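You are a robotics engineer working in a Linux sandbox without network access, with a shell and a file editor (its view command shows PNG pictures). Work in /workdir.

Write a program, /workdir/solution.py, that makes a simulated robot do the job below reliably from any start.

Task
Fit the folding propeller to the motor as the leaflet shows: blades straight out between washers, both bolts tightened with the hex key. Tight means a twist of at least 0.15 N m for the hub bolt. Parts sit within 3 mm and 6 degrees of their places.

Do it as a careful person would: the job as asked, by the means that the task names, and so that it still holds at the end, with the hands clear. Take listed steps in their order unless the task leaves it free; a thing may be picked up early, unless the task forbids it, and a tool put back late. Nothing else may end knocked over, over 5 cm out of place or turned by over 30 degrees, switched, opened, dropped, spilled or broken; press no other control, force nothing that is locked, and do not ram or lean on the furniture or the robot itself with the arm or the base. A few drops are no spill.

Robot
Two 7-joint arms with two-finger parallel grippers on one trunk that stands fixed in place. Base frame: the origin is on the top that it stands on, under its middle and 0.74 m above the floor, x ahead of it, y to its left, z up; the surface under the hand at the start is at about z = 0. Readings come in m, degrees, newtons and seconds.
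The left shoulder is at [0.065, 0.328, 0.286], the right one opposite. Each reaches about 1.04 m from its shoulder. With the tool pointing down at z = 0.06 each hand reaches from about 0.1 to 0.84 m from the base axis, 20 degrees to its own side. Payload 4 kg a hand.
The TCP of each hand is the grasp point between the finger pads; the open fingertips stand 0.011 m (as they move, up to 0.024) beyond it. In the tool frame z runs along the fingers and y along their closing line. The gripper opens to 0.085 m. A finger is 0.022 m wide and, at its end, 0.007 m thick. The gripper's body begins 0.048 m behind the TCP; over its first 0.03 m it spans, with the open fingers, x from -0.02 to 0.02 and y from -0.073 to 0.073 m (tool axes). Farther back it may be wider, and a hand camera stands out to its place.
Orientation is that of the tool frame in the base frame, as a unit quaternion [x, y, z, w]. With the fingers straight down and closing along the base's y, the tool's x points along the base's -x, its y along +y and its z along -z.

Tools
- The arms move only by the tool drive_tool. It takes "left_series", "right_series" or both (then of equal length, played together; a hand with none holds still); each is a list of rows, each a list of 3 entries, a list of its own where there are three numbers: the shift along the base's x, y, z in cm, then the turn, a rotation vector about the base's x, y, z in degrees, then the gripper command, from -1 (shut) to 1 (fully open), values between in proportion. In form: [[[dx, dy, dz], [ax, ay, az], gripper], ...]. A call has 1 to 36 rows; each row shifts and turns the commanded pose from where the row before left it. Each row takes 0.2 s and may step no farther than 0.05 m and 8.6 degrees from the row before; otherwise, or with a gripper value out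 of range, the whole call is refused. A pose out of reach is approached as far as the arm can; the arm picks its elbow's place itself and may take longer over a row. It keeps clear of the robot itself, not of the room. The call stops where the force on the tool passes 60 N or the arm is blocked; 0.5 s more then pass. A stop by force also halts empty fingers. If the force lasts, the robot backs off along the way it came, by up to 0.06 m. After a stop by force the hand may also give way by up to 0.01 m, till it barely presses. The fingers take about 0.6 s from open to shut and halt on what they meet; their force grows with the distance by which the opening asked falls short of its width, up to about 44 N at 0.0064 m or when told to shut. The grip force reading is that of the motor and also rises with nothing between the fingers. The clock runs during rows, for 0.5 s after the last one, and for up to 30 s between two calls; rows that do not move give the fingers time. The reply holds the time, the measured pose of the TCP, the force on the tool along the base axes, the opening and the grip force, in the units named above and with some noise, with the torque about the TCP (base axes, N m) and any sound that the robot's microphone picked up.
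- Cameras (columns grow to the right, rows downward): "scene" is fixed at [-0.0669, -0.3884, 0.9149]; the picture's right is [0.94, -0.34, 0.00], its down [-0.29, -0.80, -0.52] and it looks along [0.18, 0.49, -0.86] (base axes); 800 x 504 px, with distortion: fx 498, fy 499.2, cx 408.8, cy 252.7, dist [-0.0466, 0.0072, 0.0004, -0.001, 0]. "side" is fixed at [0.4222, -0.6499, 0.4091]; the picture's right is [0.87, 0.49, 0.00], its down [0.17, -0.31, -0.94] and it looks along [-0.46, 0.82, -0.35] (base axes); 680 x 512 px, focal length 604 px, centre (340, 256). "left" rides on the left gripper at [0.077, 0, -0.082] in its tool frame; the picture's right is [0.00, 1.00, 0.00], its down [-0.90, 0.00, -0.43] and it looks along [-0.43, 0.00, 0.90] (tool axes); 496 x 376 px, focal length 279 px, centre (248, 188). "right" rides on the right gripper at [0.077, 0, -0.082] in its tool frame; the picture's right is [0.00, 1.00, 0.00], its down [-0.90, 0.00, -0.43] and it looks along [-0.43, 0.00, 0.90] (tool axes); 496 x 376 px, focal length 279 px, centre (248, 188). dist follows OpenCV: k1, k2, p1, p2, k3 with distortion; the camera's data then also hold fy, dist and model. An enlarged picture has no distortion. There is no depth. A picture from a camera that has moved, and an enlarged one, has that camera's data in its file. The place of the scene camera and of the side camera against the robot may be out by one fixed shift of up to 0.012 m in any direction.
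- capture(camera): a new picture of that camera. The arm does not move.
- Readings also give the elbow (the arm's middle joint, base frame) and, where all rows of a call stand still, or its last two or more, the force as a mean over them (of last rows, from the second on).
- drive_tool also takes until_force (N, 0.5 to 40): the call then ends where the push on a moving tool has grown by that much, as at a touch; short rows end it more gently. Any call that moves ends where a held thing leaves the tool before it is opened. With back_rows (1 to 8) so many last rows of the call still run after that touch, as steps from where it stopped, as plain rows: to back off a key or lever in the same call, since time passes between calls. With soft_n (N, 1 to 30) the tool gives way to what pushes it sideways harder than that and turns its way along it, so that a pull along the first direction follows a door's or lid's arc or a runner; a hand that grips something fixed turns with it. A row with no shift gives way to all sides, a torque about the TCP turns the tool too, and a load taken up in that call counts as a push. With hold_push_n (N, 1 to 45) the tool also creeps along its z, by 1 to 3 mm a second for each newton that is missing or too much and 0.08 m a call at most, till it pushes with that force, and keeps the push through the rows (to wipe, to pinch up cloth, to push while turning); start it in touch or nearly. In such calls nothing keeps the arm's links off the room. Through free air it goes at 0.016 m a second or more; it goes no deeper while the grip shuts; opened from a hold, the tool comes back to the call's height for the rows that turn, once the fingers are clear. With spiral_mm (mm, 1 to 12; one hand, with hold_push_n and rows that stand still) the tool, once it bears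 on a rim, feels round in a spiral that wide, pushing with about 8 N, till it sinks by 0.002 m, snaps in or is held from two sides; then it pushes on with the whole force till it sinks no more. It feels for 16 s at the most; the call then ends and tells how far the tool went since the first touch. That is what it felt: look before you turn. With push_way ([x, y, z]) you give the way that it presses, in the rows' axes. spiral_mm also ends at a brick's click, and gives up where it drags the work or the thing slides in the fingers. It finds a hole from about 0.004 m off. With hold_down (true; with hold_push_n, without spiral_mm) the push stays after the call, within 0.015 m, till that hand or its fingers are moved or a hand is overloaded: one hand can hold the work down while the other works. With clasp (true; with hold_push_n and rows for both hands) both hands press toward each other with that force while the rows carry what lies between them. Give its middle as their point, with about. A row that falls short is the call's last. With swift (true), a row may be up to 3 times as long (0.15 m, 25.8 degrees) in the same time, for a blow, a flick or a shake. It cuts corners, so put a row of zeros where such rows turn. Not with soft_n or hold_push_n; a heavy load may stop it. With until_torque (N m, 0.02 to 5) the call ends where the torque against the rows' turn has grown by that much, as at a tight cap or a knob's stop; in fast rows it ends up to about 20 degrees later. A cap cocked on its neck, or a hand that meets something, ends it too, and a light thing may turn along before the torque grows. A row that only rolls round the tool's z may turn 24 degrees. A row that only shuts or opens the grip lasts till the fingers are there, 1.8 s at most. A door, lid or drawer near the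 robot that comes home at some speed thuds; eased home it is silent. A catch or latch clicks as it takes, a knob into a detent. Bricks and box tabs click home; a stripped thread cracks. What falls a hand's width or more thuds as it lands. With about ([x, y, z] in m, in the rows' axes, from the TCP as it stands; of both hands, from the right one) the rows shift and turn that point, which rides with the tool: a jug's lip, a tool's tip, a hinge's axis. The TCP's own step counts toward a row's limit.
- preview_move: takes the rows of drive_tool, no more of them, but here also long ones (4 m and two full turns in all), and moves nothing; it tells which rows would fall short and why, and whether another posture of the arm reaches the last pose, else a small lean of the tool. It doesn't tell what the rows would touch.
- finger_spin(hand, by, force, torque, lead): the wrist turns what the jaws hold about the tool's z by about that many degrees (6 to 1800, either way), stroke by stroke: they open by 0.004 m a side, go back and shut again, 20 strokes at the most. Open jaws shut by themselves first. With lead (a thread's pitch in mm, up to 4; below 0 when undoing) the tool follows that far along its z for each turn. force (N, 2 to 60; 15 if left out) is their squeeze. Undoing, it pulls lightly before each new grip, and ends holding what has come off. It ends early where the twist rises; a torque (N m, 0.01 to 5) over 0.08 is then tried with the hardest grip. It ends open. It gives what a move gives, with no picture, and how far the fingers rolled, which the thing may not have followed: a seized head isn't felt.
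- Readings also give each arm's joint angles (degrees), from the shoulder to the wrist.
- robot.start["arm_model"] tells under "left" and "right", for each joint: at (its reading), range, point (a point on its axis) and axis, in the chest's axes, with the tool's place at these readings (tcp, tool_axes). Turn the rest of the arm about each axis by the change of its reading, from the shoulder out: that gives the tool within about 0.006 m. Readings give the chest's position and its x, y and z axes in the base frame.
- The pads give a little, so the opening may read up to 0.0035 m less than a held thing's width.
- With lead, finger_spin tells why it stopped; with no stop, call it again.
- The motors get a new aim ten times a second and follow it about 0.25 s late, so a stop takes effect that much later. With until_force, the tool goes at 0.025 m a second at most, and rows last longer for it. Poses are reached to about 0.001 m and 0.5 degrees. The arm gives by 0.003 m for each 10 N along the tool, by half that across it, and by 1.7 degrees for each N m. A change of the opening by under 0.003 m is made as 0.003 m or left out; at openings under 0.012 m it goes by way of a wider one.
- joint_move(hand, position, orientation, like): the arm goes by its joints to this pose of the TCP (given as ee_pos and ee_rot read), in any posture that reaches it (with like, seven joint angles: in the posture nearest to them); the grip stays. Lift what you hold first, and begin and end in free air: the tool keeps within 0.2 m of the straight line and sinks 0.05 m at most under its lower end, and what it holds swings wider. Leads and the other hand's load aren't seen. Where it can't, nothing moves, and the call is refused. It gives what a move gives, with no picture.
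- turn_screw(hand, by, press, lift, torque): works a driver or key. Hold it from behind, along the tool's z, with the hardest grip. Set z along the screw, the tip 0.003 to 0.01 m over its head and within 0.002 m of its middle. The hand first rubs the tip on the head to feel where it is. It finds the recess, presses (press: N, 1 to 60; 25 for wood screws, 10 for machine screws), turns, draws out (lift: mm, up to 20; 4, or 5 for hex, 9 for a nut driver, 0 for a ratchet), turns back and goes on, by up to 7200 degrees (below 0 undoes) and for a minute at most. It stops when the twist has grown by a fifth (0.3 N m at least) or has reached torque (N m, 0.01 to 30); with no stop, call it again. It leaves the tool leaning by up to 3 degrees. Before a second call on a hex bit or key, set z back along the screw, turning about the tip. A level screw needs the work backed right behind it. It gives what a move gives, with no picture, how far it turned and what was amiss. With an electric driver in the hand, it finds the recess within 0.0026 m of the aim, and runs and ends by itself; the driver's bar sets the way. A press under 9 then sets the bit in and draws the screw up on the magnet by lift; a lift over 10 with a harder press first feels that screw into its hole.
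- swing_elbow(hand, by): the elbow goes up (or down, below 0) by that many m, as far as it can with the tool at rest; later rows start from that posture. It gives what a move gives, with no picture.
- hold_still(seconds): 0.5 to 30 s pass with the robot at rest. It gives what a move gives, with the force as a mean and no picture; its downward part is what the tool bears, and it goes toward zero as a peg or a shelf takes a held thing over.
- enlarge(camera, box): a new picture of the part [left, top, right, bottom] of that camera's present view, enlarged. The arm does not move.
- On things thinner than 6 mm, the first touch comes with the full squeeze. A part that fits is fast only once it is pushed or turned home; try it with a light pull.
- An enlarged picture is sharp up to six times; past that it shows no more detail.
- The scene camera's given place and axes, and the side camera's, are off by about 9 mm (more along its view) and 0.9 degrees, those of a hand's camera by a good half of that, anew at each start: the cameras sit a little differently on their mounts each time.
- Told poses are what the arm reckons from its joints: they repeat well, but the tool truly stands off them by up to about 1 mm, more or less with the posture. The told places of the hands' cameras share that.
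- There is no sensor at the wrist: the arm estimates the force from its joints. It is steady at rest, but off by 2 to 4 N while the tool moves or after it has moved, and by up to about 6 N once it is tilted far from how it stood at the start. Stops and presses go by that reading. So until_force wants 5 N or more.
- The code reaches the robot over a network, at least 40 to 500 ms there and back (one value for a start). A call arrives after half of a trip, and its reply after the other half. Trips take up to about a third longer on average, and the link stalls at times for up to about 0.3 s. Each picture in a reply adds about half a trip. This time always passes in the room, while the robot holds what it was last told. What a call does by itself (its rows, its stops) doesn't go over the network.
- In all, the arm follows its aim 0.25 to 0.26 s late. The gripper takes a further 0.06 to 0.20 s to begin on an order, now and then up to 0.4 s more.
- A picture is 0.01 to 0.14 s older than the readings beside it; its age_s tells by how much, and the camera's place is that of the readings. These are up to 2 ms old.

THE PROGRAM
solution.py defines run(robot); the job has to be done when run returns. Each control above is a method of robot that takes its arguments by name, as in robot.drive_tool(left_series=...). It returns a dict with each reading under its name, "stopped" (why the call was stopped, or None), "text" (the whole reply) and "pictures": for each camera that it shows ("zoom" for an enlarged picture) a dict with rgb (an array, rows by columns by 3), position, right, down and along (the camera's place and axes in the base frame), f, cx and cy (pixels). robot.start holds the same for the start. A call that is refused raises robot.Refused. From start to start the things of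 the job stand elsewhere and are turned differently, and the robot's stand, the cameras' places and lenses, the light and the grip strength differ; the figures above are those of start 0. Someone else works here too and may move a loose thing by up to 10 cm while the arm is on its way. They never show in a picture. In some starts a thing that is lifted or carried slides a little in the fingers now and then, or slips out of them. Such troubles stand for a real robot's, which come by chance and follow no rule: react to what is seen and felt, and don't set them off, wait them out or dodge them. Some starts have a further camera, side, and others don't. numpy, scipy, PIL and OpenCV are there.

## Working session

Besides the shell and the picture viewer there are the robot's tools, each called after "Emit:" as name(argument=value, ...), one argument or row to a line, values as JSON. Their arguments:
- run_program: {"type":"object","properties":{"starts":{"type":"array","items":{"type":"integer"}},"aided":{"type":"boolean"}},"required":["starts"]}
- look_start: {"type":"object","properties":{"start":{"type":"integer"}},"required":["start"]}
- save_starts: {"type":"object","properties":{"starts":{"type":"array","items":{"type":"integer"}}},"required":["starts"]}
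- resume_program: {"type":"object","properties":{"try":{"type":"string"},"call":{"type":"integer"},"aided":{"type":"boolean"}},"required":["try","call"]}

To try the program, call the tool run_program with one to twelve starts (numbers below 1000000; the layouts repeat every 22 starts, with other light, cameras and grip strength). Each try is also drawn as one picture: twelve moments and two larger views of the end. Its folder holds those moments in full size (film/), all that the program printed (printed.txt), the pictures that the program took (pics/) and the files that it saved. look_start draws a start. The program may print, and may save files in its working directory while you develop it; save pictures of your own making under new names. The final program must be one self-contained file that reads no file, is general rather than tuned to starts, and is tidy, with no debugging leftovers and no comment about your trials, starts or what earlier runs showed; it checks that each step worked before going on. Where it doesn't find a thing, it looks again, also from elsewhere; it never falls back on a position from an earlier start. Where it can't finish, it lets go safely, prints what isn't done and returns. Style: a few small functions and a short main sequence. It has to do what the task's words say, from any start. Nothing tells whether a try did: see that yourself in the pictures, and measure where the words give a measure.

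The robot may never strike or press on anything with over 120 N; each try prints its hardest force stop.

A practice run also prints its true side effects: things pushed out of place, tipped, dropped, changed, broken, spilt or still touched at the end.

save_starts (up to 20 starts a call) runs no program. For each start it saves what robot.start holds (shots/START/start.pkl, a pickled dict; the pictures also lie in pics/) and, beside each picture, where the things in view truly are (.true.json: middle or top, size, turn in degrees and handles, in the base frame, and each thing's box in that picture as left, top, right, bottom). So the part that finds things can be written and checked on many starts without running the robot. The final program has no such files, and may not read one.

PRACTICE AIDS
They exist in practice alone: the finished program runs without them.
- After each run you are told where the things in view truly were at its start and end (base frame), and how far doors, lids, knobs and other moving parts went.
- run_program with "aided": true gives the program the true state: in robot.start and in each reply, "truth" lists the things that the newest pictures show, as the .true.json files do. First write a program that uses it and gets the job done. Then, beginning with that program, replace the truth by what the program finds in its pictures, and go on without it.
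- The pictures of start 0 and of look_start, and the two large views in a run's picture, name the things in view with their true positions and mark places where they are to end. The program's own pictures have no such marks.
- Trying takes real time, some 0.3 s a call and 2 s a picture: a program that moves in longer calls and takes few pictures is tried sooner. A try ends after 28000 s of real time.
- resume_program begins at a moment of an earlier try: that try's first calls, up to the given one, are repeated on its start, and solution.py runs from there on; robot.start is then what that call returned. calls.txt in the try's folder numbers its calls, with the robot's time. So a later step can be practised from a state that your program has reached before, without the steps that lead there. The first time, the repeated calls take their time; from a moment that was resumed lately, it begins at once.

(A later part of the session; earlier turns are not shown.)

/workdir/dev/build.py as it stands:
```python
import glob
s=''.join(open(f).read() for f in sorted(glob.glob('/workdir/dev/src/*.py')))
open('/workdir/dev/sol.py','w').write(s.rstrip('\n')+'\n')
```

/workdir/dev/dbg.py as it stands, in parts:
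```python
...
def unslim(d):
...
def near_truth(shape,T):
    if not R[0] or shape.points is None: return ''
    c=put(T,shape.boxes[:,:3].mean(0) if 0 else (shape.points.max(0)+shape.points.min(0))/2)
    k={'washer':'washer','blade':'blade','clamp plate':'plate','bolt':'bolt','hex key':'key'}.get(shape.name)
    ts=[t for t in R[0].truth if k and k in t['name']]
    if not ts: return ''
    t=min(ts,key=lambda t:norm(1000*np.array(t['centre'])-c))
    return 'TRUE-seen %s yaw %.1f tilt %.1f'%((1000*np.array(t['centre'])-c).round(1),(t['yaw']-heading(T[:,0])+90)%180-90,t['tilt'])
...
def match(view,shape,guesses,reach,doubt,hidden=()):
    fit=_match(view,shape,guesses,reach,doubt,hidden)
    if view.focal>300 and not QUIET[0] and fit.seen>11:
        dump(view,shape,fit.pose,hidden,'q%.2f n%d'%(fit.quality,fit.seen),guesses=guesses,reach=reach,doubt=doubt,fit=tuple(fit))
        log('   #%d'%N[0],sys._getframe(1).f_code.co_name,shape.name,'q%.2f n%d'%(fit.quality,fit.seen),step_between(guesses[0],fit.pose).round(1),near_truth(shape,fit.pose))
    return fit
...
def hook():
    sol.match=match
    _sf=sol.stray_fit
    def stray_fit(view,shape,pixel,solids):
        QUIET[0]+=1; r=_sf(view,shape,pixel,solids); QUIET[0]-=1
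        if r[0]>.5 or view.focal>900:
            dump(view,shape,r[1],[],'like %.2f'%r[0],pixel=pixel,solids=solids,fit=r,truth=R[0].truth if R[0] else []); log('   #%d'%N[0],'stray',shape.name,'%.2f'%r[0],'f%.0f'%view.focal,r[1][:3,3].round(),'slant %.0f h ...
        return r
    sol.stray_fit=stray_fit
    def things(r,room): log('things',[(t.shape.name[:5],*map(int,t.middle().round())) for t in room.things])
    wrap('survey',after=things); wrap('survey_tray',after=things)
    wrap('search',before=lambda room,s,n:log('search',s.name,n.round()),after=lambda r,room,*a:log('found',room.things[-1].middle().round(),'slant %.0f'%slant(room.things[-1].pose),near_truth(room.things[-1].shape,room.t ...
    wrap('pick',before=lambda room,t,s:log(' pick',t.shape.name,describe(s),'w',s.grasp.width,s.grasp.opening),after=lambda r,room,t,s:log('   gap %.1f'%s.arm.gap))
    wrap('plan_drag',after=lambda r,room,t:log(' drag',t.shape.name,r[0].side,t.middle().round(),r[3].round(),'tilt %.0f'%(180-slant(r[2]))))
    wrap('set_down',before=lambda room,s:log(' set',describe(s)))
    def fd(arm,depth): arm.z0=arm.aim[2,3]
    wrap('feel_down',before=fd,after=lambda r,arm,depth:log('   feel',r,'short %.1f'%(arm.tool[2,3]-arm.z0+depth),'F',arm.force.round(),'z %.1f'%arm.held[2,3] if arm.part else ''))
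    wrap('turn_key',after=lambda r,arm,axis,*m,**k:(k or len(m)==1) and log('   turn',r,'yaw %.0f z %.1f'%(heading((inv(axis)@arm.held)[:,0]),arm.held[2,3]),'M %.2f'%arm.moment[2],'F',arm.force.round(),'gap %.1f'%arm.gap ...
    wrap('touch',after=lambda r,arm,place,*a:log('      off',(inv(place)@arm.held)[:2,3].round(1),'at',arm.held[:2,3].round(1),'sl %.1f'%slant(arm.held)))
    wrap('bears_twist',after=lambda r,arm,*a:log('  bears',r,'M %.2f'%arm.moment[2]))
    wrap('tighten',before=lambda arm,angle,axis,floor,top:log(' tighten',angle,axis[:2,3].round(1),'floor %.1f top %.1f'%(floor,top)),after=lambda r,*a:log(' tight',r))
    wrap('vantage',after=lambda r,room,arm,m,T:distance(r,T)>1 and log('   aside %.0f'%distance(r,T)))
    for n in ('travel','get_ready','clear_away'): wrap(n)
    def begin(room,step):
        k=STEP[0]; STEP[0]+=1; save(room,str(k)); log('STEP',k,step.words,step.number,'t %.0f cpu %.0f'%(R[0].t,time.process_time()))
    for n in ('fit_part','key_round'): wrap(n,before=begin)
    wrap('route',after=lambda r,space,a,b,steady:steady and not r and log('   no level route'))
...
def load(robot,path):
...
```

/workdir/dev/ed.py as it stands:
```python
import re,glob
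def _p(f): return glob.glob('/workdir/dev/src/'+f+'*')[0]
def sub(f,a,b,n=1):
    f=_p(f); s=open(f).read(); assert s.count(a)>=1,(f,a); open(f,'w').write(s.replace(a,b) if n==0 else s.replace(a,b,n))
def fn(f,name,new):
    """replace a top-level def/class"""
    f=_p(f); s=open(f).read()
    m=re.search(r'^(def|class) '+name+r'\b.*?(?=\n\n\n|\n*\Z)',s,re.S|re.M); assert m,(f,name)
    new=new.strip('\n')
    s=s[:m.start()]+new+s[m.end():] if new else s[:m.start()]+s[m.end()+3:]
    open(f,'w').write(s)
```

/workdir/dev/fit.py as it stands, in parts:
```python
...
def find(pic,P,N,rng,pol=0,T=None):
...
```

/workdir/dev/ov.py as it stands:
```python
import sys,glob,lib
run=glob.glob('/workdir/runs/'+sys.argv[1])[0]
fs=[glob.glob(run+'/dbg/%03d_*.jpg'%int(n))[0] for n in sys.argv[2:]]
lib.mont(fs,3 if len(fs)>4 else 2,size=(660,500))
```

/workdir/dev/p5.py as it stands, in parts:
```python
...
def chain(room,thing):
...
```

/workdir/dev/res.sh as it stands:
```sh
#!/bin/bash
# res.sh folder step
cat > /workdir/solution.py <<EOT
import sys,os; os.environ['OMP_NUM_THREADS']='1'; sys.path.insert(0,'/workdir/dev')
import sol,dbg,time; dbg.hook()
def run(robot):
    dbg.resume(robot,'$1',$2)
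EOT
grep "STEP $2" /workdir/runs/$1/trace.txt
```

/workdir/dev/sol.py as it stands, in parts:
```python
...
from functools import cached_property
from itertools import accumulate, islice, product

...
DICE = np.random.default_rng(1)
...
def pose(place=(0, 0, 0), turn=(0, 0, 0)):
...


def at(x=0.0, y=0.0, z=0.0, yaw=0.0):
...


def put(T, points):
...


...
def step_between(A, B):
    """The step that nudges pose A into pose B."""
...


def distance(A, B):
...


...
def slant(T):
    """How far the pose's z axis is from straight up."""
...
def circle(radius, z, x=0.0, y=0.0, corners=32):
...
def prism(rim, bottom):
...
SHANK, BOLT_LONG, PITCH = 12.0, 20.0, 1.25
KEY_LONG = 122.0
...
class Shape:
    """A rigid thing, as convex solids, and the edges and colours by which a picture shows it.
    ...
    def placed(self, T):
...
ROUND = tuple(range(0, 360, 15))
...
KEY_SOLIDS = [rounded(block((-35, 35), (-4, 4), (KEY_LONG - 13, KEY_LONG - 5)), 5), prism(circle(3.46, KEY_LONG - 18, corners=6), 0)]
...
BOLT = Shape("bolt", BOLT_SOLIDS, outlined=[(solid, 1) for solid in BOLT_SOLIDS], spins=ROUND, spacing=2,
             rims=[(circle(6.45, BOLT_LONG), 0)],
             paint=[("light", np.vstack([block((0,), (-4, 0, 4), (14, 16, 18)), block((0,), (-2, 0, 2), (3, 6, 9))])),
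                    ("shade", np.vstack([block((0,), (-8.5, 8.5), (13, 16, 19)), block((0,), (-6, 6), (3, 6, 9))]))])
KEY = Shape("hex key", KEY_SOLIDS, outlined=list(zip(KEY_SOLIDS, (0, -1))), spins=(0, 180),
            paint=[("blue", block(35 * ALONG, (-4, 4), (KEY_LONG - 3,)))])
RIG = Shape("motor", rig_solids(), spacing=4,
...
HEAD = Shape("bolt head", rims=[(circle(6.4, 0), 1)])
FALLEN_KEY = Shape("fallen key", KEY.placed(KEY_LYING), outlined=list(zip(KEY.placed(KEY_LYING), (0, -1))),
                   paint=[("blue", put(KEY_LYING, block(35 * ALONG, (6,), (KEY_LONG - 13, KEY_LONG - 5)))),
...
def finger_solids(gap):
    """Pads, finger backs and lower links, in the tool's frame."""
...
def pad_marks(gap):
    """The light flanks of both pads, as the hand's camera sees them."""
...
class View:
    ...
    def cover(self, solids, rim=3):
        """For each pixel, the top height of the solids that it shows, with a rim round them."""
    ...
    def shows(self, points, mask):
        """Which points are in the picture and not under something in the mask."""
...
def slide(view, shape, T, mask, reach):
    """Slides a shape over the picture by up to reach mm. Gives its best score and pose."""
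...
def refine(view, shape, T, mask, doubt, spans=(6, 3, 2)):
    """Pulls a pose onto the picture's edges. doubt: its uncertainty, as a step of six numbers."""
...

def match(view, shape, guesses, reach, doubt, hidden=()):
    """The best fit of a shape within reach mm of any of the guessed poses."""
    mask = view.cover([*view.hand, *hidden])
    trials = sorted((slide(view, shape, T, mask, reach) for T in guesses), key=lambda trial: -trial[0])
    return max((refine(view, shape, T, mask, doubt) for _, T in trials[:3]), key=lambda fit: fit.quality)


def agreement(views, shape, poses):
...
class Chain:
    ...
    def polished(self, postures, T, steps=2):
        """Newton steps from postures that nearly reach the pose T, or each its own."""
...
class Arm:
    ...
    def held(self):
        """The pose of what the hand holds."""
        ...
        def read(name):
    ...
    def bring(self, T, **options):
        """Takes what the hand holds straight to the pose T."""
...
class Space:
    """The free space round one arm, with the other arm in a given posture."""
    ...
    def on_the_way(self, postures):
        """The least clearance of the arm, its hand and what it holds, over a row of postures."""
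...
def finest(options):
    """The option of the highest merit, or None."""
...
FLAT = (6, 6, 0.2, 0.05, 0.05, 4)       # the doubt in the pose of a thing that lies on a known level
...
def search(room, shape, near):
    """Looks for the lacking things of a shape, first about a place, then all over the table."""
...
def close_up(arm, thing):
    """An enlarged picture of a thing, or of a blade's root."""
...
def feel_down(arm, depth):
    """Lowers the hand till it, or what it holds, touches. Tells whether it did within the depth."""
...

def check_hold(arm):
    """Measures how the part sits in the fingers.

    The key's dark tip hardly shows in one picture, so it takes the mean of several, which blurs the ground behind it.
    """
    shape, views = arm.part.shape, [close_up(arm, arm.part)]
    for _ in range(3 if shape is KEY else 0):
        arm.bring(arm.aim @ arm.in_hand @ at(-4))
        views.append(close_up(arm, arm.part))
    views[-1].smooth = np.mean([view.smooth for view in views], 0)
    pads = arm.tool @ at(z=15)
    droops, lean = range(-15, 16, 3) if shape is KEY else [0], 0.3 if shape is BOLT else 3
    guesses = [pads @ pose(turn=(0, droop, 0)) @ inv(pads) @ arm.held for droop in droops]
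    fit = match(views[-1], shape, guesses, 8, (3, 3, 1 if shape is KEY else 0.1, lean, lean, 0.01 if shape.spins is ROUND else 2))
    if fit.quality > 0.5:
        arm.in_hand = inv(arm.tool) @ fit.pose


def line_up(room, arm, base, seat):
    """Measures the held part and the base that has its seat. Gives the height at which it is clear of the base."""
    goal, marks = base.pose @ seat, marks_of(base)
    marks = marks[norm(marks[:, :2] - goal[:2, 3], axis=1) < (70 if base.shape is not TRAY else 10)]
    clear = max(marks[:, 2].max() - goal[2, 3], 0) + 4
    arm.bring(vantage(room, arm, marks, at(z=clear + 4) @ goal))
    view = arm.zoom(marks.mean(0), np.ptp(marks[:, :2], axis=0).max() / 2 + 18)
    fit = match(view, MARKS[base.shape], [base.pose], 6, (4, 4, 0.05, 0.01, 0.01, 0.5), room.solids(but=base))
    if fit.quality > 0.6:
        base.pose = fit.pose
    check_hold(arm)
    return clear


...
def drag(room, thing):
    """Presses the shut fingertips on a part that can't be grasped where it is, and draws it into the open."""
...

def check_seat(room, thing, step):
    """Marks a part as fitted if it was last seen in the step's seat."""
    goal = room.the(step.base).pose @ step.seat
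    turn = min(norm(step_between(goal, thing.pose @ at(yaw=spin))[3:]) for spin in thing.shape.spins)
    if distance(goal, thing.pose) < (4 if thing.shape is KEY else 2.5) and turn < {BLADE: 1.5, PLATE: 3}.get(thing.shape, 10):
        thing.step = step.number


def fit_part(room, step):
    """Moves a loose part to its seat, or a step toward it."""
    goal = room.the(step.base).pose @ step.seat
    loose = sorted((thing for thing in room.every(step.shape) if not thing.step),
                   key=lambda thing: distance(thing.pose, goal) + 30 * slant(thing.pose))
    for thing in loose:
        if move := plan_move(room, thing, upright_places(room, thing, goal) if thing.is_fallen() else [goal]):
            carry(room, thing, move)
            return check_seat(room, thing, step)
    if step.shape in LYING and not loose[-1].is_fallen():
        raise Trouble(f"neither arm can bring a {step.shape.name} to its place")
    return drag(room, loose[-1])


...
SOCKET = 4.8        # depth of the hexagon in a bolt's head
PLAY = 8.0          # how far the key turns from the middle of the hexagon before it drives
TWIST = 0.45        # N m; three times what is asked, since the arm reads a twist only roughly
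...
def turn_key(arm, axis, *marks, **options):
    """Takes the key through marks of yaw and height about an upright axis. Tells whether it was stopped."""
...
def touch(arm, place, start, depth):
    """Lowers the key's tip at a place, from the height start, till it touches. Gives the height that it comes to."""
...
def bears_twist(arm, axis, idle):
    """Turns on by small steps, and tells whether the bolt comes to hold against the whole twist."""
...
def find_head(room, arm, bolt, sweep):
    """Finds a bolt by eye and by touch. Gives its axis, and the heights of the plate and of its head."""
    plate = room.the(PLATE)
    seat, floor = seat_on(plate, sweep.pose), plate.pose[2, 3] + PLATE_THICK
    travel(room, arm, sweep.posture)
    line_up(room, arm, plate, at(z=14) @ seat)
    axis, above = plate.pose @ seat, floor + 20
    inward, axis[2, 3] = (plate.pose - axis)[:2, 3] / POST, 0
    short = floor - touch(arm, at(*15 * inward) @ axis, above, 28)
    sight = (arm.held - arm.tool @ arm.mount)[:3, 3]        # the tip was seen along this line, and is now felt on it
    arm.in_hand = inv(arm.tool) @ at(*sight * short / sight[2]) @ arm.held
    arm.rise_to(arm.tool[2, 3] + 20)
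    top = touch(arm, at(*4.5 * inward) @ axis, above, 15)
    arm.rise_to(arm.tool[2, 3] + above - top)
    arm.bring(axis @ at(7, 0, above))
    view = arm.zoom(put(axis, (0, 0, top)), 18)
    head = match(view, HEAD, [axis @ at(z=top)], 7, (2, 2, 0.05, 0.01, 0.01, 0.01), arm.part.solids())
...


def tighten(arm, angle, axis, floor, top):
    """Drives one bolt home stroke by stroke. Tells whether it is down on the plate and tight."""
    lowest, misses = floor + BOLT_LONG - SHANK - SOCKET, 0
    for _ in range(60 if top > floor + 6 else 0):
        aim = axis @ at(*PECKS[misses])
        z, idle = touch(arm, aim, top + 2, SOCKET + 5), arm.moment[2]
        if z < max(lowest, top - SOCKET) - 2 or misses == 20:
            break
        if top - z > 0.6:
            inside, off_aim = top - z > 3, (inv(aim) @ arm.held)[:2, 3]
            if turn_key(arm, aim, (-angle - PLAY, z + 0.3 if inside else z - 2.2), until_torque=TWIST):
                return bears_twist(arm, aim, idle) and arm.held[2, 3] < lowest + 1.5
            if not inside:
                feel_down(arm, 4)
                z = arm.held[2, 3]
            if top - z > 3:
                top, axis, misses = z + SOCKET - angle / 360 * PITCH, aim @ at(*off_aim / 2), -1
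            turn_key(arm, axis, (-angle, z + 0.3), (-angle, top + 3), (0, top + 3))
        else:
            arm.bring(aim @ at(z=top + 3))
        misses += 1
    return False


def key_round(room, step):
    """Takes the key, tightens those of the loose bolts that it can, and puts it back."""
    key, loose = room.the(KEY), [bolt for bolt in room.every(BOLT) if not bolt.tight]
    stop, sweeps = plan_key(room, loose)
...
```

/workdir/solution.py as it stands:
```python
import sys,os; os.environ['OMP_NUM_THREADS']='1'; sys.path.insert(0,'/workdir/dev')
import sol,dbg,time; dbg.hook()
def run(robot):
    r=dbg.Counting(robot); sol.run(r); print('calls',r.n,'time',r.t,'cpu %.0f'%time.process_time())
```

View /tmp/a.png

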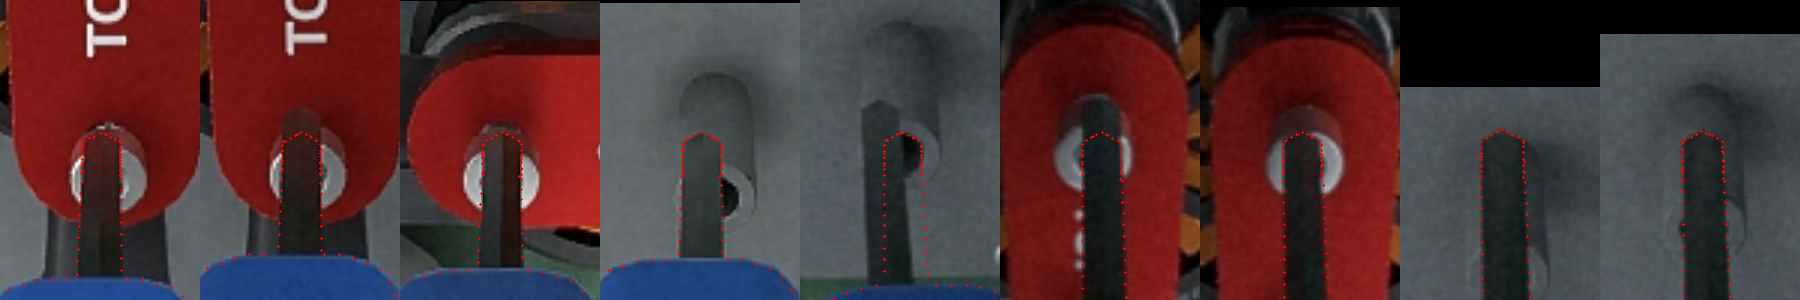

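```bash
cd /workdir/dev; cp -r src src_bak5; python3 - <<'E'
from ed import *
sub('b_','''KEY = Shape("hex key", KEY_SOLIDS, outlined=list(zip(KEY_SOLIDS, (0, -1))), spins=(0, 180),
''','''KEY = Shape("hex key", KEY_SOLIDS, spins=(0, 180),       # the tip counts several times over
            outlined=[*zip(KEY_SOLIDS, (0, -1)), *[(prism(circle(3.46, 5, corners=6), 0), -1)] * 3],
''')
fn('h_','vantage','''
def free_poses(room, arm, poses):
    """Those of the poses, all close by, to which the hand can bring what it holds."""
    space = Space(room, arm, without=arm.part)
    return (T for T in poses if space.on_the_way(arm.chain.polished(arm.joints[None], T @ inv(arm.in_hand))) > 3)


def vantage(room, arm, marks, T):
    """A pose near T for the held part, at which the camera sees the marks past it."""
    view, part = arm.wide_view, arm.part

    def sight(S):
        tool = S @ inv(arm.in_hand)
        view.camera = tool @ arm.mount
        solids = [put(tool, solid) for solid in finger_solids(arm.gap)] + part.shape.placed(S) + room.solids(but=part)
        return min(view.shows(marks + (0, 0, 0.5), view.cover(solids, 1)).mean(), 0.45) - distance(S, T) / 400

    return next(free_poses(room, arm, takewhile(lambda S: S is not T, sorted([T, *(ASIDE @ T)], key=sight, reverse=True))), T)
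''')
fn('h_','check_hold','''
def check_hold(room, arm, T):
    """Measures how the part sits in the fingers, with it near the pose T.

    The key's dark tip hardly shows in one picture. The mean of several, from places far apart, blurs the ground behind it.
    """
    shape, views = arm.part.shape, [close_up(arm, arm.part)]
    guesses, doubt = [arm.held], (3, 3, 0.1, 0.3, 0.3, 0.01) if shape is BOLT else (3, 3, 0.1, 3, 3, 2)
    if shape is KEY:
        for S in islice(free_poses(room, arm, DICE.permutation(ASIDE[12:]) @ T), 4):
            arm.bring(S)
            views.append(close_up(arm, arm.part))
        views[-1].smooth = np.mean([view.smooth for view in views], 0)
        guesses = [arm.held @ pose((0, 0, KEY_LONG - 12 - slip), (0, droop, 0)) @ at(z=12 - KEY_LONG)
                   for slip, droop in product((0, 4, 8), range(-14, 15, 2))]
        doubt = (3, 3, 2, 3, 3, 2)
    fit = match(views[-1], shape, guesses, 8, doubt)
    if fit.quality > 0.5:
        arm.in_hand = inv(arm.tool) @ fit.pose
''')
sub('h_','(3, 3, 0.1, 0.3, 0.3, 0.01) if shape is BOLT else (3, 3, 0.1, 3, 3, 2)','(3, 3, 0.1, lean, lean, 0.01 if shape.spins is ROUND else 2)')
sub('h_','''    guesses, doubt = [arm.held], (3,''','''    lean = 0.3 if shape is BOLT else 3
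    guesses, doubt = [arm.held], (3,''')
sub('h_','''    arm.bring(vantage(room, arm, marks, at(z=clear + 4) @ goal))
''','''    above = at(z=clear + 4) @ goal
    arm.bring(vantage(room, arm, marks, above))
''')
sub('h_','    check_hold(arm)\n','    check_hold(room, arm, above)\n')
sub('h_','''PECKS = ''','''ASIDE = np.array([at(*shift) for radius in (20, 40, 60) for shift in circle(radius, 0, corners=12)])
PECKS = ''')
sub('a_','islice, product','islice, product, takewhile')
sub('h_','''    """Marks a part as fitted if it was last seen in the step's seat."""''','''    """Marks a part as fitted if it was last seen in the step's seat. Tells whether it was."""''')
sub('h_','''        thing.step = step.number

''','''        thing.step = step.number
    return thing.step == step.number

''')
sub('h_','''    for thing in loose:
        if move :=''','''    if check_seat(room, loose[0], step):
        return
    for thing in loose:
        if move :=''')
sub('h_','''            return check_seat(room, thing, step)
''','''            check_seat(room, thing, step)
            return
''')
sub('h_','    return drag(room, loose[-1])','    drag(room, loose[-1])')
sub('i_','''        if z < max(lowest, top - SOCKET) - 2 or misses == 20:
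            break
''','''        if not max(lowest, top - SOCKET) - 2 < z < top + 1.5 or misses == 20:
            break       # the key is beside the head, or has slid in the fingers
''')
sub('i_','at(*15 * inward)','at(*20 * inward)')
s=open('dbg.py').read()
s=s.replace("    if view.focal>300 and not QUIET[0] and fit.seen>11:\n","    if view.focal>300 and not QUIET[0] and fit.seen>11:\n        if len(guesses)>30: view.rgb=(view.smooth**2/255).astype(np.uint8); guesses=[guesses[7],*guesses]\n")
open('dbg.py','w').write(s)
E
python3 build.py; sed -n '/^def check_hold/,/^def line_up/p' sol.py; ./res.sh 049_start0 11
```

```text
def check_hold(room, arm, T):
    """Measures how the part sits in the fingers, with it near the pose T.

    The key's dark tip hardly shows in one picture. The mean of several, from places far apart, blurs the ground behind it.
    """
    shape, views = arm.part.shape, [close_up(arm, arm.part)]
    lean = 0.3 if shape is BOLT else 3
    guesses, doubt = [arm.held], (3, 3, 0.1, lean, lean, 0.01 if shape.spins is ROUND else 2)
    if shape is KEY:
        for S in islice(free_poses(room, arm, DICE.permutation(ASIDE[12:]) @ T), 4):
            arm.bring(S)
            views.append(close_up(arm, arm.part))
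        views[-1].smooth = np.mean([view.smooth for view in views], 0)
        guesses = [arm.held @ pose((0, 0, KEY_LONG - 12 - slip), (0, droop, 0)) @ at(z=12 - KEY_LONG)
                   for slip, droop in product((0, 4, 8), range(-14, 15, 2))]
        doubt = (3, 3, 2, 3, 3, 2)
    fit = match(views[-1], shape, guesses, 8, doubt)
    if fit.quality > 0.5:
        arm.in_hand = inv(arm.tool) @ fit.pose


def line_up(room, arm, base, seat):
[312] STEP 11 tighten a bolt 10 t 741 cpu 83
```

Emit:
resume_program(
  try="049_start0",
  call=312,
  aided=true,
)

```text
start 0: the program ran to its end; ended at 1761 s after 481 calls; force stops 0; side effects: none; picture: runs/050_start0/film.png
truly, at the start (base frame, m): propeller blade middle [0.197, 0.548, 0.007], turned 4.0 degrees; nylon washer middle [0.055, -0.075, 0.016], turned -90.0 degrees; nylon washer middle [0.102, -0.075, 0.016], turned -90.0 degrees; propeller blade middle [0.192, 0.681, 0.007], turned 6.0 degrees; nylon washer middle [0.055, -0.125, 0.016], turned -90.0 degrees; nylon washer middle [0.102, -0.125, 0.016], turned -90.0 degrees; clamp plate middle [0.099, -0.218, 0.004], turned -146.0 degrees; hub bolt middle [0.145, -0.075, 0.015], turned -90.0 degrees; hub bolt middle [0.171, -0.114, 0.012], turned -83.0 degrees; t-handle hex key middle [0.205, -0.1, 0.066], turned -90.0 degrees; leaflet middle [0.467, 0.18, 0.133], turned -84.0 degrees; tape measure middle [0.52, -0.27, 0.033], turned -107.0 degrees
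truly, at the end (base frame, m): propeller blade middle [0.155, 0.386, 0.061], turned 90.0 degrees; nylon washer middle [0.155, 0.223, 0.053], turned -105.0 degrees; nylon washer middle [0.155, 0.277, 0.053], turned -58.0 degrees; propeller blade middle [0.154, 0.114, 0.061], turned -90.0 degrees; nylon washer middle [0.156, 0.223, 0.065], turned 101.0 degrees; nylon washer middle [0.155, 0.277, 0.065], turned 116.0 degrees; clamp plate middle [0.155, 0.25, 0.07], turned 90.0 degrees; hub bolt middle [0.155, 0.223, 0.072], turned 20.0 degrees; hub bolt middle [0.155, 0.277, 0.072], turned -34.0 degrees
```

```bash
cd /workdir; cat > dev/ks.sh <<'E'
#!/bin/bash
# compact key stage: touches as heights, turns as T
python3 - "$1" <<'P'
import sys,re
out=[]
for l in open('/workdir/runs/%s/trace.txt'%sys.argv[1]):
    if ' off ' in l: continue
    m=re.search(r'feel \w+ .* z ([\d.]+)',l)
    if m: out.append(m[1]); continue
    m=re.search(r'turn (\w)\w+ .* M (\S+)',l)
    if m: out.append('T' if m[1]=='F' and abs(float(m[2]))<.3 else m[1]+m[2]); continue
    if any(w in l for w in ('hex key','tight','!!','STOP','head','TEXT')): out.append('\n'+l.strip()[:140]+'\n')
s=' '.join(out); s=s[s.find('tighten a bolt')-20:] if 'tighten a bolt' in s else s
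print(re.sub(r'\n\s*\n','\n',s))
P
E
chmod +x dev/ks.sh; dev/ks.sh 050_start0; python3 dev/ov.py 050_start0 $(ls runs/050_start0/dbg | grep hex_key.jpg | cut -c1-3 | sed -n 2,5p)
```

```text
 0.0
```

View /tmp/a.png

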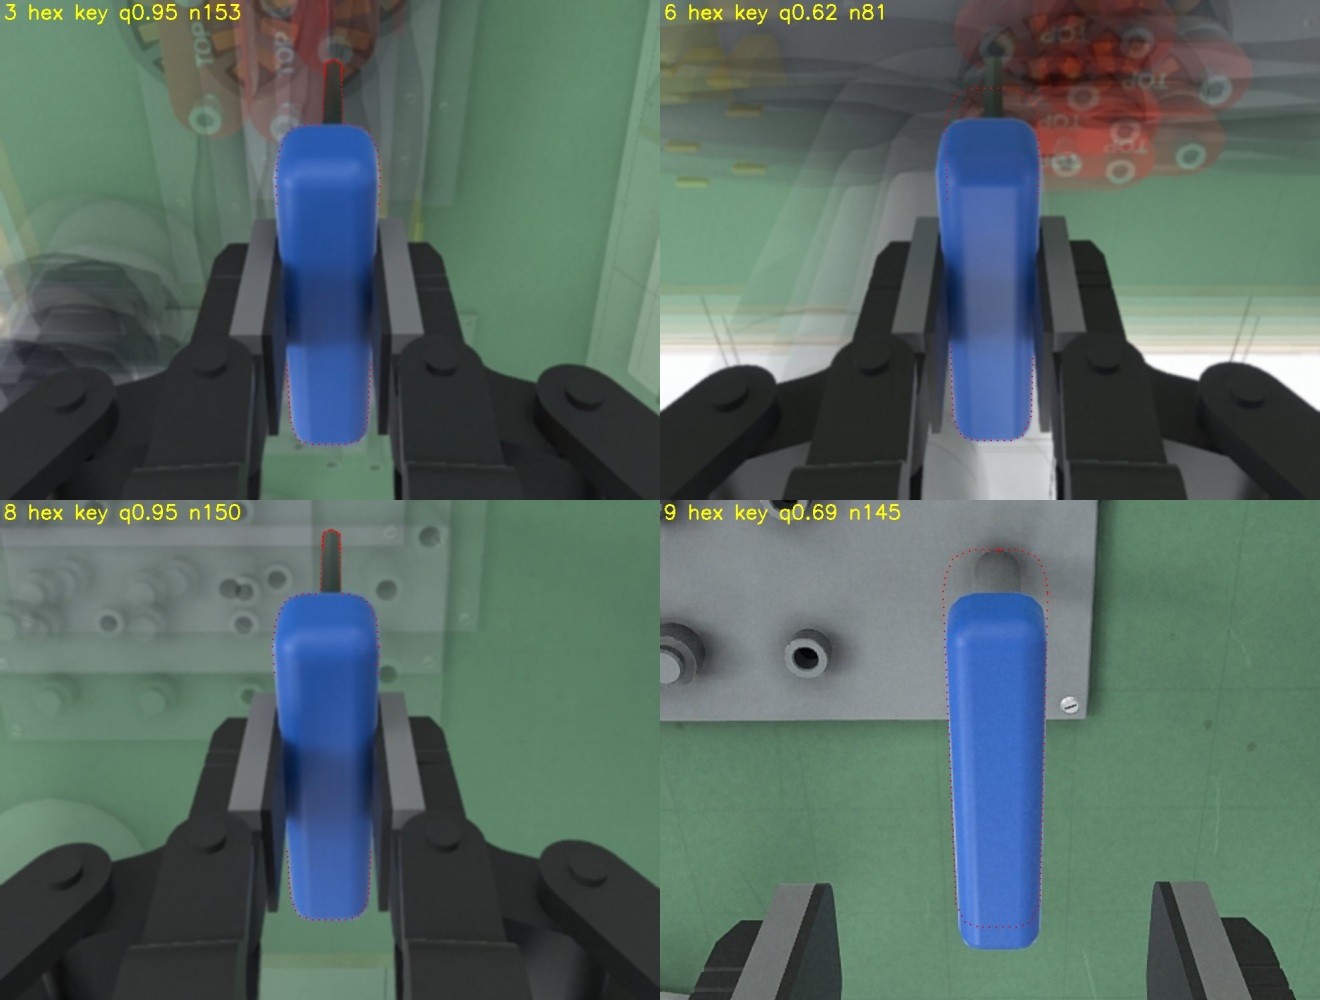

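```bash
cd /workdir/dev; python3 - <<'E'
from ed import *
sub('b_','''KEY = Shape("hex key", KEY_SOLIDS, spins=(0, 180),       # the tip counts several times over
            outlined=[*zip(KEY_SOLIDS, (0, -1)), *[(prism(circle(3.46, 5, corners=6), 0), -1)] * 3],
''','''KEY = Shape("hex key", KEY_SOLIDS, outlined=list(zip(KEY_SOLIDS, (0, -1))), spins=(0, 180),
''')
sub('b_','''FALLEN_KEY =''','''HELD_KEY = Shape("held key", KEY_SOLIDS, outlined=KEY.outlined + [(prism(circle(3.46, 5, corners=6), 0), -1)] * 3)  # tip weighs most
FALLEN_KEY =''')
fn('c_','match','''
def match(view, shape, guesses, reach, doubt, hidden=()):
    """The best fit of a shape within reach mm of any of the guessed poses."""
    mask = view.cover([*view.hand, *hidden])
    fits = (refine(view, shape, slide(view, shape, T, mask, reach)[1], mask, doubt) for T in guesses)
    return max(fits, key=lambda fit: fit.quality * min(fit.seen, 130))
''')
sub('h_',"        doubt = (3, 3, 2, 3, 3, 2)\n","        shape, doubt = HELD_KEY, (3, 3, 2, 3, 3, 2)\n")
sub('h_',"range(-14, 15, 2)","range(-12, 13, 3)")
s=open('dbg.py').read()
s=s.replace("if len(guesses)>30: view.rgb=(view.smooth**2/255).astype(np.uint8); guesses=[guesses[7],*guesses]","if shape is HELD_KEY: view.rgb=(view.smooth**2/255).astype(np.uint8); guesses=[guesses[4],*guesses]").replace("'hex key':'key'}","'hex key':'key','held key':'key'}")
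open('dbg.py','w').write(s)
s=open('ks.sh').read().replace("s=s[s.find('tighten a bolt')-20:] if 'tighten a bolt' in s else s","s=s[max(0,s.find('tighten a bolt')-20):]").replace("'hex key',","' key',")
open('ks.sh','w').write(s)
E
python3 build.py; ./ks.sh 050_start0; cat > k1.py <<'E'
import sys,glob,pickle,re,time
sys.path.insert(0,'/workdir/dev')
import sol,dbg
from sol import *
for n in (3,6,8):
    d=pickle.load(open('/workdir/runs/050_start0/dbg/%03d_hex_key.pkl'%n,'rb')); v=dbg.unslim(d['view']); v.smooth=np.sqrt(v.rgb.astype(np.float32)*255)
    T0=d['guesses'][0]; gs=[T0@pose((0,0,110-s),(0,a,0))@at(z=-110) for s in (0,4,8) for a in range(-12,13,3)]
    t=time.time(); f=match(v,HELD_KEY,gs,8,(3,3,2,3,3,2)); print(n,'q%.2f'%f.quality,f.seen,(inv(T0)@f.pose)[:3,3].round(1),'old',(inv(T0)@d['fit'][0])[:3,3].round(1),'sl %.1f'%slant(f.pose),'%.1fs'%(time.time()-t))
for fn in sorted(glob.glob('/workdir/runs/04[3-9]_*/dbg/*fingers.pkl')):
    d=pickle.load(open(fn,'rb')); v=dbg.unslim(d['view']); r=[]
    for gap in (65.5,):
        pass
    print(fn[14:],d.keys() if 0 else '',end='')
    break
E
python3 k1.py; ls /workdir/runs/04[3-9]_*/dbg/*fingers.pkl | wc -l; grep -h "calibrate" /workdir/runs/049*/trace.txt
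```

```text
[312] STEP 11 tighten a bolt 10 t 0 cpu 2
[312]  pick hex key r m-9.8 t-8 yaw-90 at [ 205. -101.    5.] w 18 30.0
[314]    #1 look_again hex key q0.71 n160 [ 0.5  0.6 -0.1 -0.  -0.   0.1] TRUE-seen [-0.   0.2  0.1] yaw 0.1 tilt 0.0
[332]    #3 check_hold hex key q0.95 n153 [ 0.1 -1.1 -0.4 -0.3 -0.3 -0.2] TRUE-seen [ 0.1  1.  -0.5] yaw 0.0 tilt 0.0
 74.3 88.6 
[340]    #4 find_head bolt head q1.00 n57 [ 0.  -0.4  0.  -0.  -0.   0. ]
[340]  tighten 180 [155.  223.2] floor 74.9 top 88.6
 88.8 88.5 88.5 87.3 T 83.0 83.1 T 82.6 T 82.2 T 81.4 F0.30 80.6 T 80.2 T 79.6 T 79.0 T 78.4 F0.34 77.7 T0.11 F0.61 T 
[395]  tight True
[408]    #6 check_hold hex key q0.62 n81 [-26.3   0.3  -4.2   0.3  13.8  -0.1] TRUE-seen [12.8  0.4  5.9] yaw 0.3 tilt 0.0
 65.9 
[412] TEXT right hand out of reach, approached as far as the arm can: row 2 (row 2: the arm would meet the other arm; short by 0.005 m and 0
 94.6 
[415] TEXT right hand out of reach, approached as far as the arm can: row 1 (row 1: the arm would meet the other arm; short by 0.006 m and 0
[430]    #8 check_hold hex key q0.95 n150 [-0.5 22.1  0.9 13.8 -0.   0.5] TRUE-seen [ 0.2  0.7 -0. ] yaw -0.3 tilt 14.0
 4.6 
[436]    #9 look_again hex key q0.69 n145 [ 0.8  3.6 -0.1  0.  -0.  -0. ] TRUE-seen [-1.  -5.6  0.2] yaw 0.1 tilt 3.0
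[436] !! in key_round : a bolt is lost
[441] STEP 13 tighten a bolt 10 t 1045 cpu 10
[441]  pick hex key r m-9.0 t-15 yaw-90 at [206. -96.   5.] w 18 30.0
[444]    #12 look_again hex key q0.56 n198 [ 0.  -0.  -0.  -0.   0.   0.1] TRUE-seen [-1.1 -5.6  0.2] yaw 0.0 tilt 3.0
[444] !! in pick : a hex key is lost
[444] search hex key [206. -96. 100.]
[447] STEP 14 put the key in its tube 10 t 1065 cpu 14
[447] STEP 15 tighten a bolt 10 t 1065 cpu 14
[447]  pick hex key r m-10.4 t-8 yaw-90 at [ 206. -104.    5.] w 18 30.0
[450]    #13 look_again hex key q0.51 n198 [-0.3 -5.1 -0.1 -0.  -0.  -0.1] TRUE-seen [-1.   6.8  0.1] yaw 0.1 tilt 3.0
[450] !! in pick : a hex key is lost
[450] search hex key [ 206. -104.  100.]
[453] STEP 16 put the key in its tube 10 t 1088 cpu 18
[453] STEP 17 tighten a bolt 10 t 1088 cpu 18
[453]  pick hex key r m-12.8 t-15 yaw-90 at [ 206. -104.    5.] w 18 30.0
[456]    #14 look_again hex key q0.59 n199 [-0.4 -1.1 -0.1  0.   0.  -0.3] TRUE-seen [-0.8  2.7  0.1] yaw 0.1 tilt 3.0
[456] !! in pick : a hex key is lost
[456] search hex key [ 206. -104.  100.]
[460] STEP 18 put the key in its tube 10 t 1112 cpu 21
[460] STEP 19 tighten a bolt 10 t 1112 cpu 21
[460]  pick hex key r m-11.1 t-15 yaw-90 at [ 206. -103.    5.] w 18 30.0
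[464]    #15 look_again hex key q0.51 n204 [-0.5 -1.5 -0.1  0.   0.   0. ] TRUE-seen [-0.9  2.9  0.1] yaw 0.1 tilt 3.0
[464] !! in pick : a hex key is lost
[464] search hex key [ 206. -103.  100.]
[468] STEP 20 put the key in its tube 10 t 1137 cpu 25
[468] STEP 21 tighten a bolt 10 t 1137 cpu 25
[468]  pick hex key r m-12.3 t-8 yaw-90 at [ 207. -103.    5.] w 18 30.0
[471]    #16 look_again hex key q0.54 n188 [-0.6 -5.1 -0.1 -0.  -0.   0.2] TRUE-seen [-1.   6.2  0.1] yaw 0.1 tilt 3.0
[471] !! in pick : a hex key is lost
[471] search hex key [ 207. -103.  100.]
[474] STEP 22 put the key in its tube 10 t 1159 cpu 28
[474] STEP 23 tighten a bolt 10 t 1159 cpu 28
[474]  pick hex key r m-13.0 t-25 yaw-90 at [ 206. -104.    5.] w 18 30.0
[478]    #17 look_again hex key q0.49 n210 [-0.2 -1.5 -0.   0.   0.  -0.2] TRUE-seen [-1.1  3.1  0.1] yaw 0.1 tilt 3.0
[478] !! in pick : a hex key is lost
[478] search hex key [ 206. -104.  100.]
[481] STEP 24 put the key in its tube 10 t 1182 cpu 31
[481] STEP 25 tighten a bolt 10 t 1182 cpu 31
[481]  pick hex key r m-10.2 t-8 yaw-90 at [ 206. -104.    5.] w 18 30.0
[484]    #18 look_again hex key q0.60 n179 [-0.6 -1.2 -0.1  0.   0.  -0.1] TRUE-seen [-0.9  2.8  0.1] yaw 0.1 tilt 3.0
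[502]    #20 check_hold hex key q0.96 n157 [ 4.1  1.8 -0.1  0.7 -2.1  0.2] TRUE-seen [ 0.9 -0.2  0.2] yaw -0.1 tilt 3.0
 74.1 88.9 
[510]    #21 find_head bolt head q1.00 n57 [-0.4 -0.2  0.  -0.   0.  -0. ]
[510]  tighten 60 [155.  277.1] floor 74.9 top 88.9
 87.7 T 84.5 84.0 T 83.7 T 83.5 T 83.3 T 82.9 T 82.9 T 82.8 T 82.8 T 82.5 T 82.3 T 86.4 86.7 86.8 87.0 82.0 T 81.9 T 86.6 86.6 86.6 81.7 T 86.4 86.4 86.3 86.4 81.4 T 86.3 86.2 86.3 86.1 81.4 T 86.0 86.1 86.0 86.0 81.1 T 86.1 85.8 85.9 80.9 T 85.6 85.7 85.4 85.6 80.7 T 80.4 T 80.2 T 80.0 T 80.0 T 79.8 T 79.5 T 79.3 T 79.3 T 78.9 T 78.8 T 78.5 T 78.4 F0.30 83.0 82.8 83.0 
[722]  tight False
[735]    #23 check_hold hex key q0.69 n144 [-11.9  -3.1  -6.1  -1.3   4.3   0.2] TRUE-seen [9.9 2.  5.4] yaw -1.1 tilt 1.0
 68.0 79.0 
[743]    #24 find_head bolt head q0.77 n60 [-1.3 -0.4  0.   0.   0.  -0. ]
[743]  tighten 60 [154.  276.8] floor 74.9 top 79.0
[743]  tight False
[756]    #26 check_hold hex key q0.95 n158 [10.1  2.4 -1.1  1.2 -4.7 -0.4] TRUE-seen [1.2 0.3 0.8] yaw 0.1 tilt 5.0
 74.1 82.9 
[764]    #27 find_head bolt head q1.00 n60 [-0.  -0.1  0.  -0.   0.   0. ]
[764]  tighten 60 [155.4 277.1] floor 74.9 top 82.9
 78.0 T0.15 F0.49 T 
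[769]  tight True
[783]    #29 check_hold hex key q0.97 n152 [ 0.1 -0.3 -0.4 -0.1 -0.1 -0.2] TRUE-seen [-0.1  1.  -0. ] yaw 0.2 tilt 0.0
 5.1 
[789]    #30 look_again hex key q0.62 n186 [-0.3  0.5 -0.  -0.  -0.  -0.2] TRUE-seen [0.2 0.7 0.1] yaw 0.2 tilt 0.0

3 q0.95 153 [ 1.1  0.1 -0.4] old [ 1.1  0.1 -0.4] sl 0.2 0.4s
6 q0.73 158 [-7.4  0.2  2.4] old [26.3 -0.3 -4.2] sl 2.1 0.5s
8 q0.74 151 [-22.4  -0.6   2.5] old [-22.1  -0.6   0.9] sl 12.2 0.5s
043_start0/dbg/001_fingers.pkl 22
[6]    #1 calibrate fingers q0.97 n120 [  9.7   2.6 -17.7  -0.1  -0.8   0.2] 
[10]    #2 calibrate fingers q0.99 n120 [  6.9  -0.9 -19.8  -0.2   0.1   0.3] 
[6]    #1 calibrate fingers q1.00 n120 [  2.    2.7 -12.8  -0.3  -0.    0.6] 
[10]    #2 calibrate fingers q1.00 n120 [  8.7  -4.8 -21.3   0.    0.1  -0.3] 
```

```bash
cd /workdir/dev; cat > k2.py <<'E'
import sys,glob,pickle,re,time
sys.path.insert(0,'/workdir/dev')
import sol,dbg
from sol import *
H=Shape("h",KEY_SOLIDS[:1],outlined=[(KEY_SOLIDS[0],0)])
for tr in sorted(glob.glob('/workdir/runs/0[45][09]_*/trace.txt')):
    for l in open(tr):
        m=re.search(r'#(\d+) look_again hex key.*TRUE-seen \[(.*)\].*tilt (.*)',l)
        if not m: continue
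        d=pickle.load(open(tr[:-9]+'dbg/%03d_hex_key.pkl'%int(m[1]),'rb')); v=dbg.unslim(d['view'])
        true=put(d['fit'][0],(0,0,61))+np.array(m[2].split(),float); s=''
        for sh,db in ((KEY,FLAT),(H,FLAT),(KEY,(2,2,.2,2,2,4)),(H,(6,6,.2,2,2,4))):
            f=match(v,sh,d['guesses'],8,db,d['hidden']); s+=' | q%.2f sl%.1f %s'%(f.quality,slant(f.pose),(put(f.pose,(0,0,110))-true)[:2].round(1))
        print(tr.split('/')[-2],m[1],'tilt',m[3],s)
E
python3 k2.py
```

```text
049_start0 55 tilt 0.0  | q0.84 sl0.0 [ 0.1 -0.5] | q0.87 sl0.0 [ 0.1 -0.5] | q0.85 sl0.3 [ 0.1 -0.5] | q0.87 sl0.8 [ 0.2 -0.5]
049_start0 67 tilt 0.0  | q0.86 sl0.0 [ 0.3 -0.3] | q0.87 sl0.0 [ 0.3 -0.3] | q0.87 sl0.0 [ 0.3 -0.3] | q0.87 sl0.7 [ 0.4 -0.3]
049_start7 66 tilt 2.0  | q0.45 sl0.0 [-4.2 -0.4] | q0.46 sl0.0 [-4.1 -0.4] | q0.44 sl0.1 [-4.2 -0.5] | q0.42 sl0.0 [-4.1 -0.4]
049_start7 67 tilt 2.0  | q0.94 sl0.0 [-2.1 -0.6] | q0.98 sl0.0 [-2.1 -0.7] | q0.93 sl0.4 [-2.1 -0.6] | q0.98 sl1.5 [-1.9 -0.6]
049_start7 70 tilt 2.0  | q0.82 sl0.0 [0.6 1.8] | q0.88 sl0.0 [0.6 1.8] | q0.84 sl1.1 [0.7 1.6] | q0.94 sl1.6 [0.5 1.6]
049_start7 71 tilt 2.0  | q0.74 sl0.0 [0.7 2.2] | q0.86 sl0.0 [0.7 2.2] | q0.79 sl1.1 [0.7 2. ] | q0.92 sl1.7 [0.6 2. ]
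049_start7 82 tilt 0.0  | q0.80 sl0.0 [0.2 0.2] | q0.92 sl0.0 [0.2 0.1] | q0.80 sl0.5 [0.2 0.3] | q0.90 sl0.8 [0.2 0.3]
050_start0 1 tilt 0.0  | q0.82 sl0.0 [-0.  -0.2] | q0.86 sl0.0 [-0.  -0.2] | q0.82 sl0.3 [ 0.  -0.2] | q0.86 sl0.8 [ 0.1 -0.2]
050_start0 9 tilt 3.0  | q0.78 sl0.0 [ 1. -1.] | q0.79 sl0.0 [ 1.  -0.9] | q0.76 sl0.6 [ 1.  -1.2] | q0.79 sl1.0 [ 1.1 -1. ]
050_start0 12 tilt 3.0  | q0.61 sl0.0 [1.1 5.8] | q0.58 sl0.0 [1.1 6.4] | q0.57 sl0.2 [1.1 6.2] | q0.61 sl0.4 [1.1 6.7]
050_start0 13 tilt 3.0  | q0.76 sl0.0 [ 1.  -3.2] | q0.80 sl0.0 [ 1.  -3.2] | q0.81 sl1.9 [ 1.  -2.7] | q0.90 sl2.2 [ 1.1 -2.7]
050_start0 14 tilt 3.0  | q0.79 sl0.0 [ 0.8 -2.7] | q0.83 sl0.0 [ 0.8 -2.7] | q0.81 sl1.8 [ 0.8 -2.4] | q0.90 sl2.1 [ 0.9 -2.3]
050_start0 15 tilt 3.0  | q0.75 sl0.0 [ 0.9 -2.9] | q0.79 sl0.0 [ 0.9 -1.5] | q0.77 sl2.1 [ 1.  -2.4] | q0.92 sl2.3 [ 1.  -2.4]
050_start0 16 tilt 3.0  | q0.84 sl0.0 [ 1.  -2.9] | q0.88 sl0.0 [ 1.  -2.9] | q0.83 sl1.8 [ 1.  -2.5] | q0.90 sl2.1 [ 1.1 -2.4]
050_start0 17 tilt 3.0  | q0.72 sl0.0 [ 1.1 -3.2] | q0.86 sl0.0 [ 1.1 -3.1] | q0.79 sl1.8 [ 1.1 -2.7] | q0.97 sl2.1 [ 1.2 -2.6]
050_start0 18 tilt 3.0  | q0.81 sl0.0 [ 0.9 -2.8] | q0.85 sl0.0 [ 0.9 -2.8] | q0.84 sl1.8 [ 0.9 -2.4] | q0.90 sl2.0 [ 0.9 -2.4]
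050_start0 30 tilt 0.0  | q0.81 sl0.0 [-0.2 -0.7] | q0.86 sl0.0 [-0.2 -0.7] | q0.84 sl0.3 [-0.2 -0.7] | q0.88 sl0.7 [-0.1 -0.7]
```

```bash
cd /workdir/dev; python3 - <<'E'
from ed import *
fn('h_','check_hold','''
def check_hold(arm):
    """Measures how the part sits in the fingers."""
    shape = arm.part.shape
    lean, turn = 0.3 if shape is BOLT else 3, 0.01 if shape.spins is ROUND else 2
    fit = match(close_up(arm, arm.part), shape, [arm.held], 8, (3, 3, 0.1, lean, lean, turn))
    if fit.quality > 0.5:
        arm.in_hand = inv(arm.tool) @ fit.pose


def check_key_hold(room, arm, T):
    """The same for the key, which may have swung or slid. Its dark tip needs a place near T with plain ground behind it."""
    sight = (arm.held - arm.tool @ arm.mount)[:3, 3]
    clutter = np.vstack([put(thing.pose, thing.shape.points) for thing in room.things if thing is not arm.part])
    clutter, fits = clutter[clutter[:, 2] > 12], []
    shifts = [pose((0, 0, KEY_LONG - 12 - slip), (0, swing, 0)) @ at(z=12 - KEY_LONG)
              for slip, swing in product((0, 4, 8), np.arange(-15, 16, 1.5))]
    plainest = sorted(ASIDE @ T, key=lambda S: -norm(np.cross(clutter - S[:3, 3], sight), axis=1).min())
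    for S in [*islice(free_poses(room, arm, plainest), 4), T]:
        arm.bring(S)
        fit = match(close_up(arm, arm.part), HELD_KEY, arm.held @ np.array(shifts), 8, (3, 3, 2, 3, 3, 2))
        fits.append((fit.quality, inv(arm.tool) @ fit.pose))
        if fit.quality > 0.88:
            break
    arm.in_hand = finest([(0.7, arm.in_hand), *fits])[1]
''')
sub('h_','    check_hold(room, arm, above)\n','''    if arm.part.shape is KEY:
        check_key_hold(room, arm, above)
    else:
        check_hold(arm)
''')
fn('i_','tighten','''
def tighten(arm, angle, axis, floor, top):
    """Drives one bolt home stroke by stroke. Tells whether it is down on the plate and tight.

    The bolt's axis is known better than the key's tip, so each time the tip finds the socket its place in the hand is set right.
    """
    lowest, misses, in_hand = floor + BOLT_LONG - SHANK - SOCKET, 0, arm.in_hand
    for _ in range(80 if top > floor + 6 else 0):
        arm.in_hand = in_hand @ at(*PECKS[misses])
        z, idle = touch(arm, axis, top + 2, SOCKET + 5), arm.moment[2]
        if not max(lowest, top - SOCKET) - 2 < z < top + 1.5 or misses == 20:
            break       # the key is beside the head, or has slid in the fingers
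        if top - z > 0.6:
            inside, off_axis = top - z > 3, (inv(axis) @ arm.held)[:2, 3]
            if turn_key(arm, axis, (-angle - PLAY, z + 0.3 if inside else z - 2.2), until_torque=TWIST):
                return bears_twist(arm, axis, idle) and arm.held[2, 3] < lowest + 1.5
            if not inside:
                feel_down(arm, 4)
                z = arm.held[2, 3]
            turn_key(arm, axis, (-angle, z + 0.3), (-angle, top + 3), (0, top + 3))
            if top - z > 3:
                top, in_hand, misses = z + SOCKET - angle / 360 * PITCH, arm.in_hand @ at(*-off_axis / 2), -1
        else:
            arm.bring(axis @ at(z=top + 3))
        misses += 1
    return False
''')
s=open('dbg.py').read()
s=s.replace("if shape is HELD_KEY: view.rgb=(view.smooth**2/255).astype(np.uint8); guesses=[guesses[4],*guesses]","if shape is HELD_KEY: guesses=[guesses[10],*guesses]")
s=s.replace("'at',arm.held[:2,3].round(1),","'tip',arm.in_hand[:3,3].round(1),")
open('dbg.py','w').write(s)
E
python3 build.py; cat > k1.py <<'E'
import sys,glob,pickle,re,time
sys.path.insert(0,'/workdir/dev')
import sol,dbg
from sol import *
for fn in sorted(glob.glob('/workdir/runs/04[3-9]_*/dbg/*fingers.pkl')):
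    d=pickle.load(open(fn,'rb')); v=dbg.unslim(d['view'])
    f=match(v,pad_marks(65.8),d['guesses'],d['reach'],d['doubt'])
    mask=v.cover([]); sh=pad_marks(65.8)
    tr=sorted((slide(v,sh,T,mask,d['reach']) for T in d['guesses']),key=lambda t:-t[0])
    g=max((refine(v,sh,T,mask,d['doubt']) for _,T in tr[:3]),key=lambda f:f.quality)
    print('%.2f %.2f'%(f.quality,g.quality),step_between(f.pose,g.pose).round(1))
E
python3 k1.py; ./res.sh 049_start0 11
```

```text
0.97 0.97 [0. 0. 0. 0. 0. 0.]
0.99 0.99 [-0. -0.  0. -0.  0. -0.]
0.99 0.99 [0. 0. 0. 0. 0. 0.]
1.00 1.00 [-0.  0.  0.  0.  0. -0.]
0.96 0.96 [0. 0. 0. 0. 0. 0.]
0.94 0.94 [0. 0. 0. 0. 0. 0.]
0.99 0.99 [0. 0. 0. 0. 0. 0.]
0.82 0.46 [-3.8  2.3 10.5  0.2 -0.4 -1.1]
1.00 1.00 [0. 0. 0. 0. 0. 0.]
0.97 0.97 [0. 0. 0. 0. 0. 0.]
0.98 0.98 [0. 0. 0. 0. 0. 0.]
0.99 0.99 [0. 0. 0. 0. 0. 0.]
1.00 1.00 [-0.  0.  0.  0.  0. -0.]
0.96 0.96 [0. 0. 0. 0. 0. 0.]
0.93 0.93 [-0.  0. -0. -0.  0.  0.]
0.99 0.99 [0. 0. 0. 0. 0. 0.]
0.82 0.46 [-3.8  2.3 10.5  0.2 -0.4 -1.1]
1.00 1.00 [0. 0. 0. 0. 0. 0.]
0.97 0.97 [ 0.  -0.   0.  -0.  -0.1  0. ]
0.99 0.99 [0. 0. 0. 0. 0. 0.]
1.00 1.00 [0. 0. 0. 0. 0. 0.]
1.00 1.00 [ 0.  0. -0.  0.  0. -0.]
[312] STEP 11 tighten a bolt 10 t 741 cpu 83
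```

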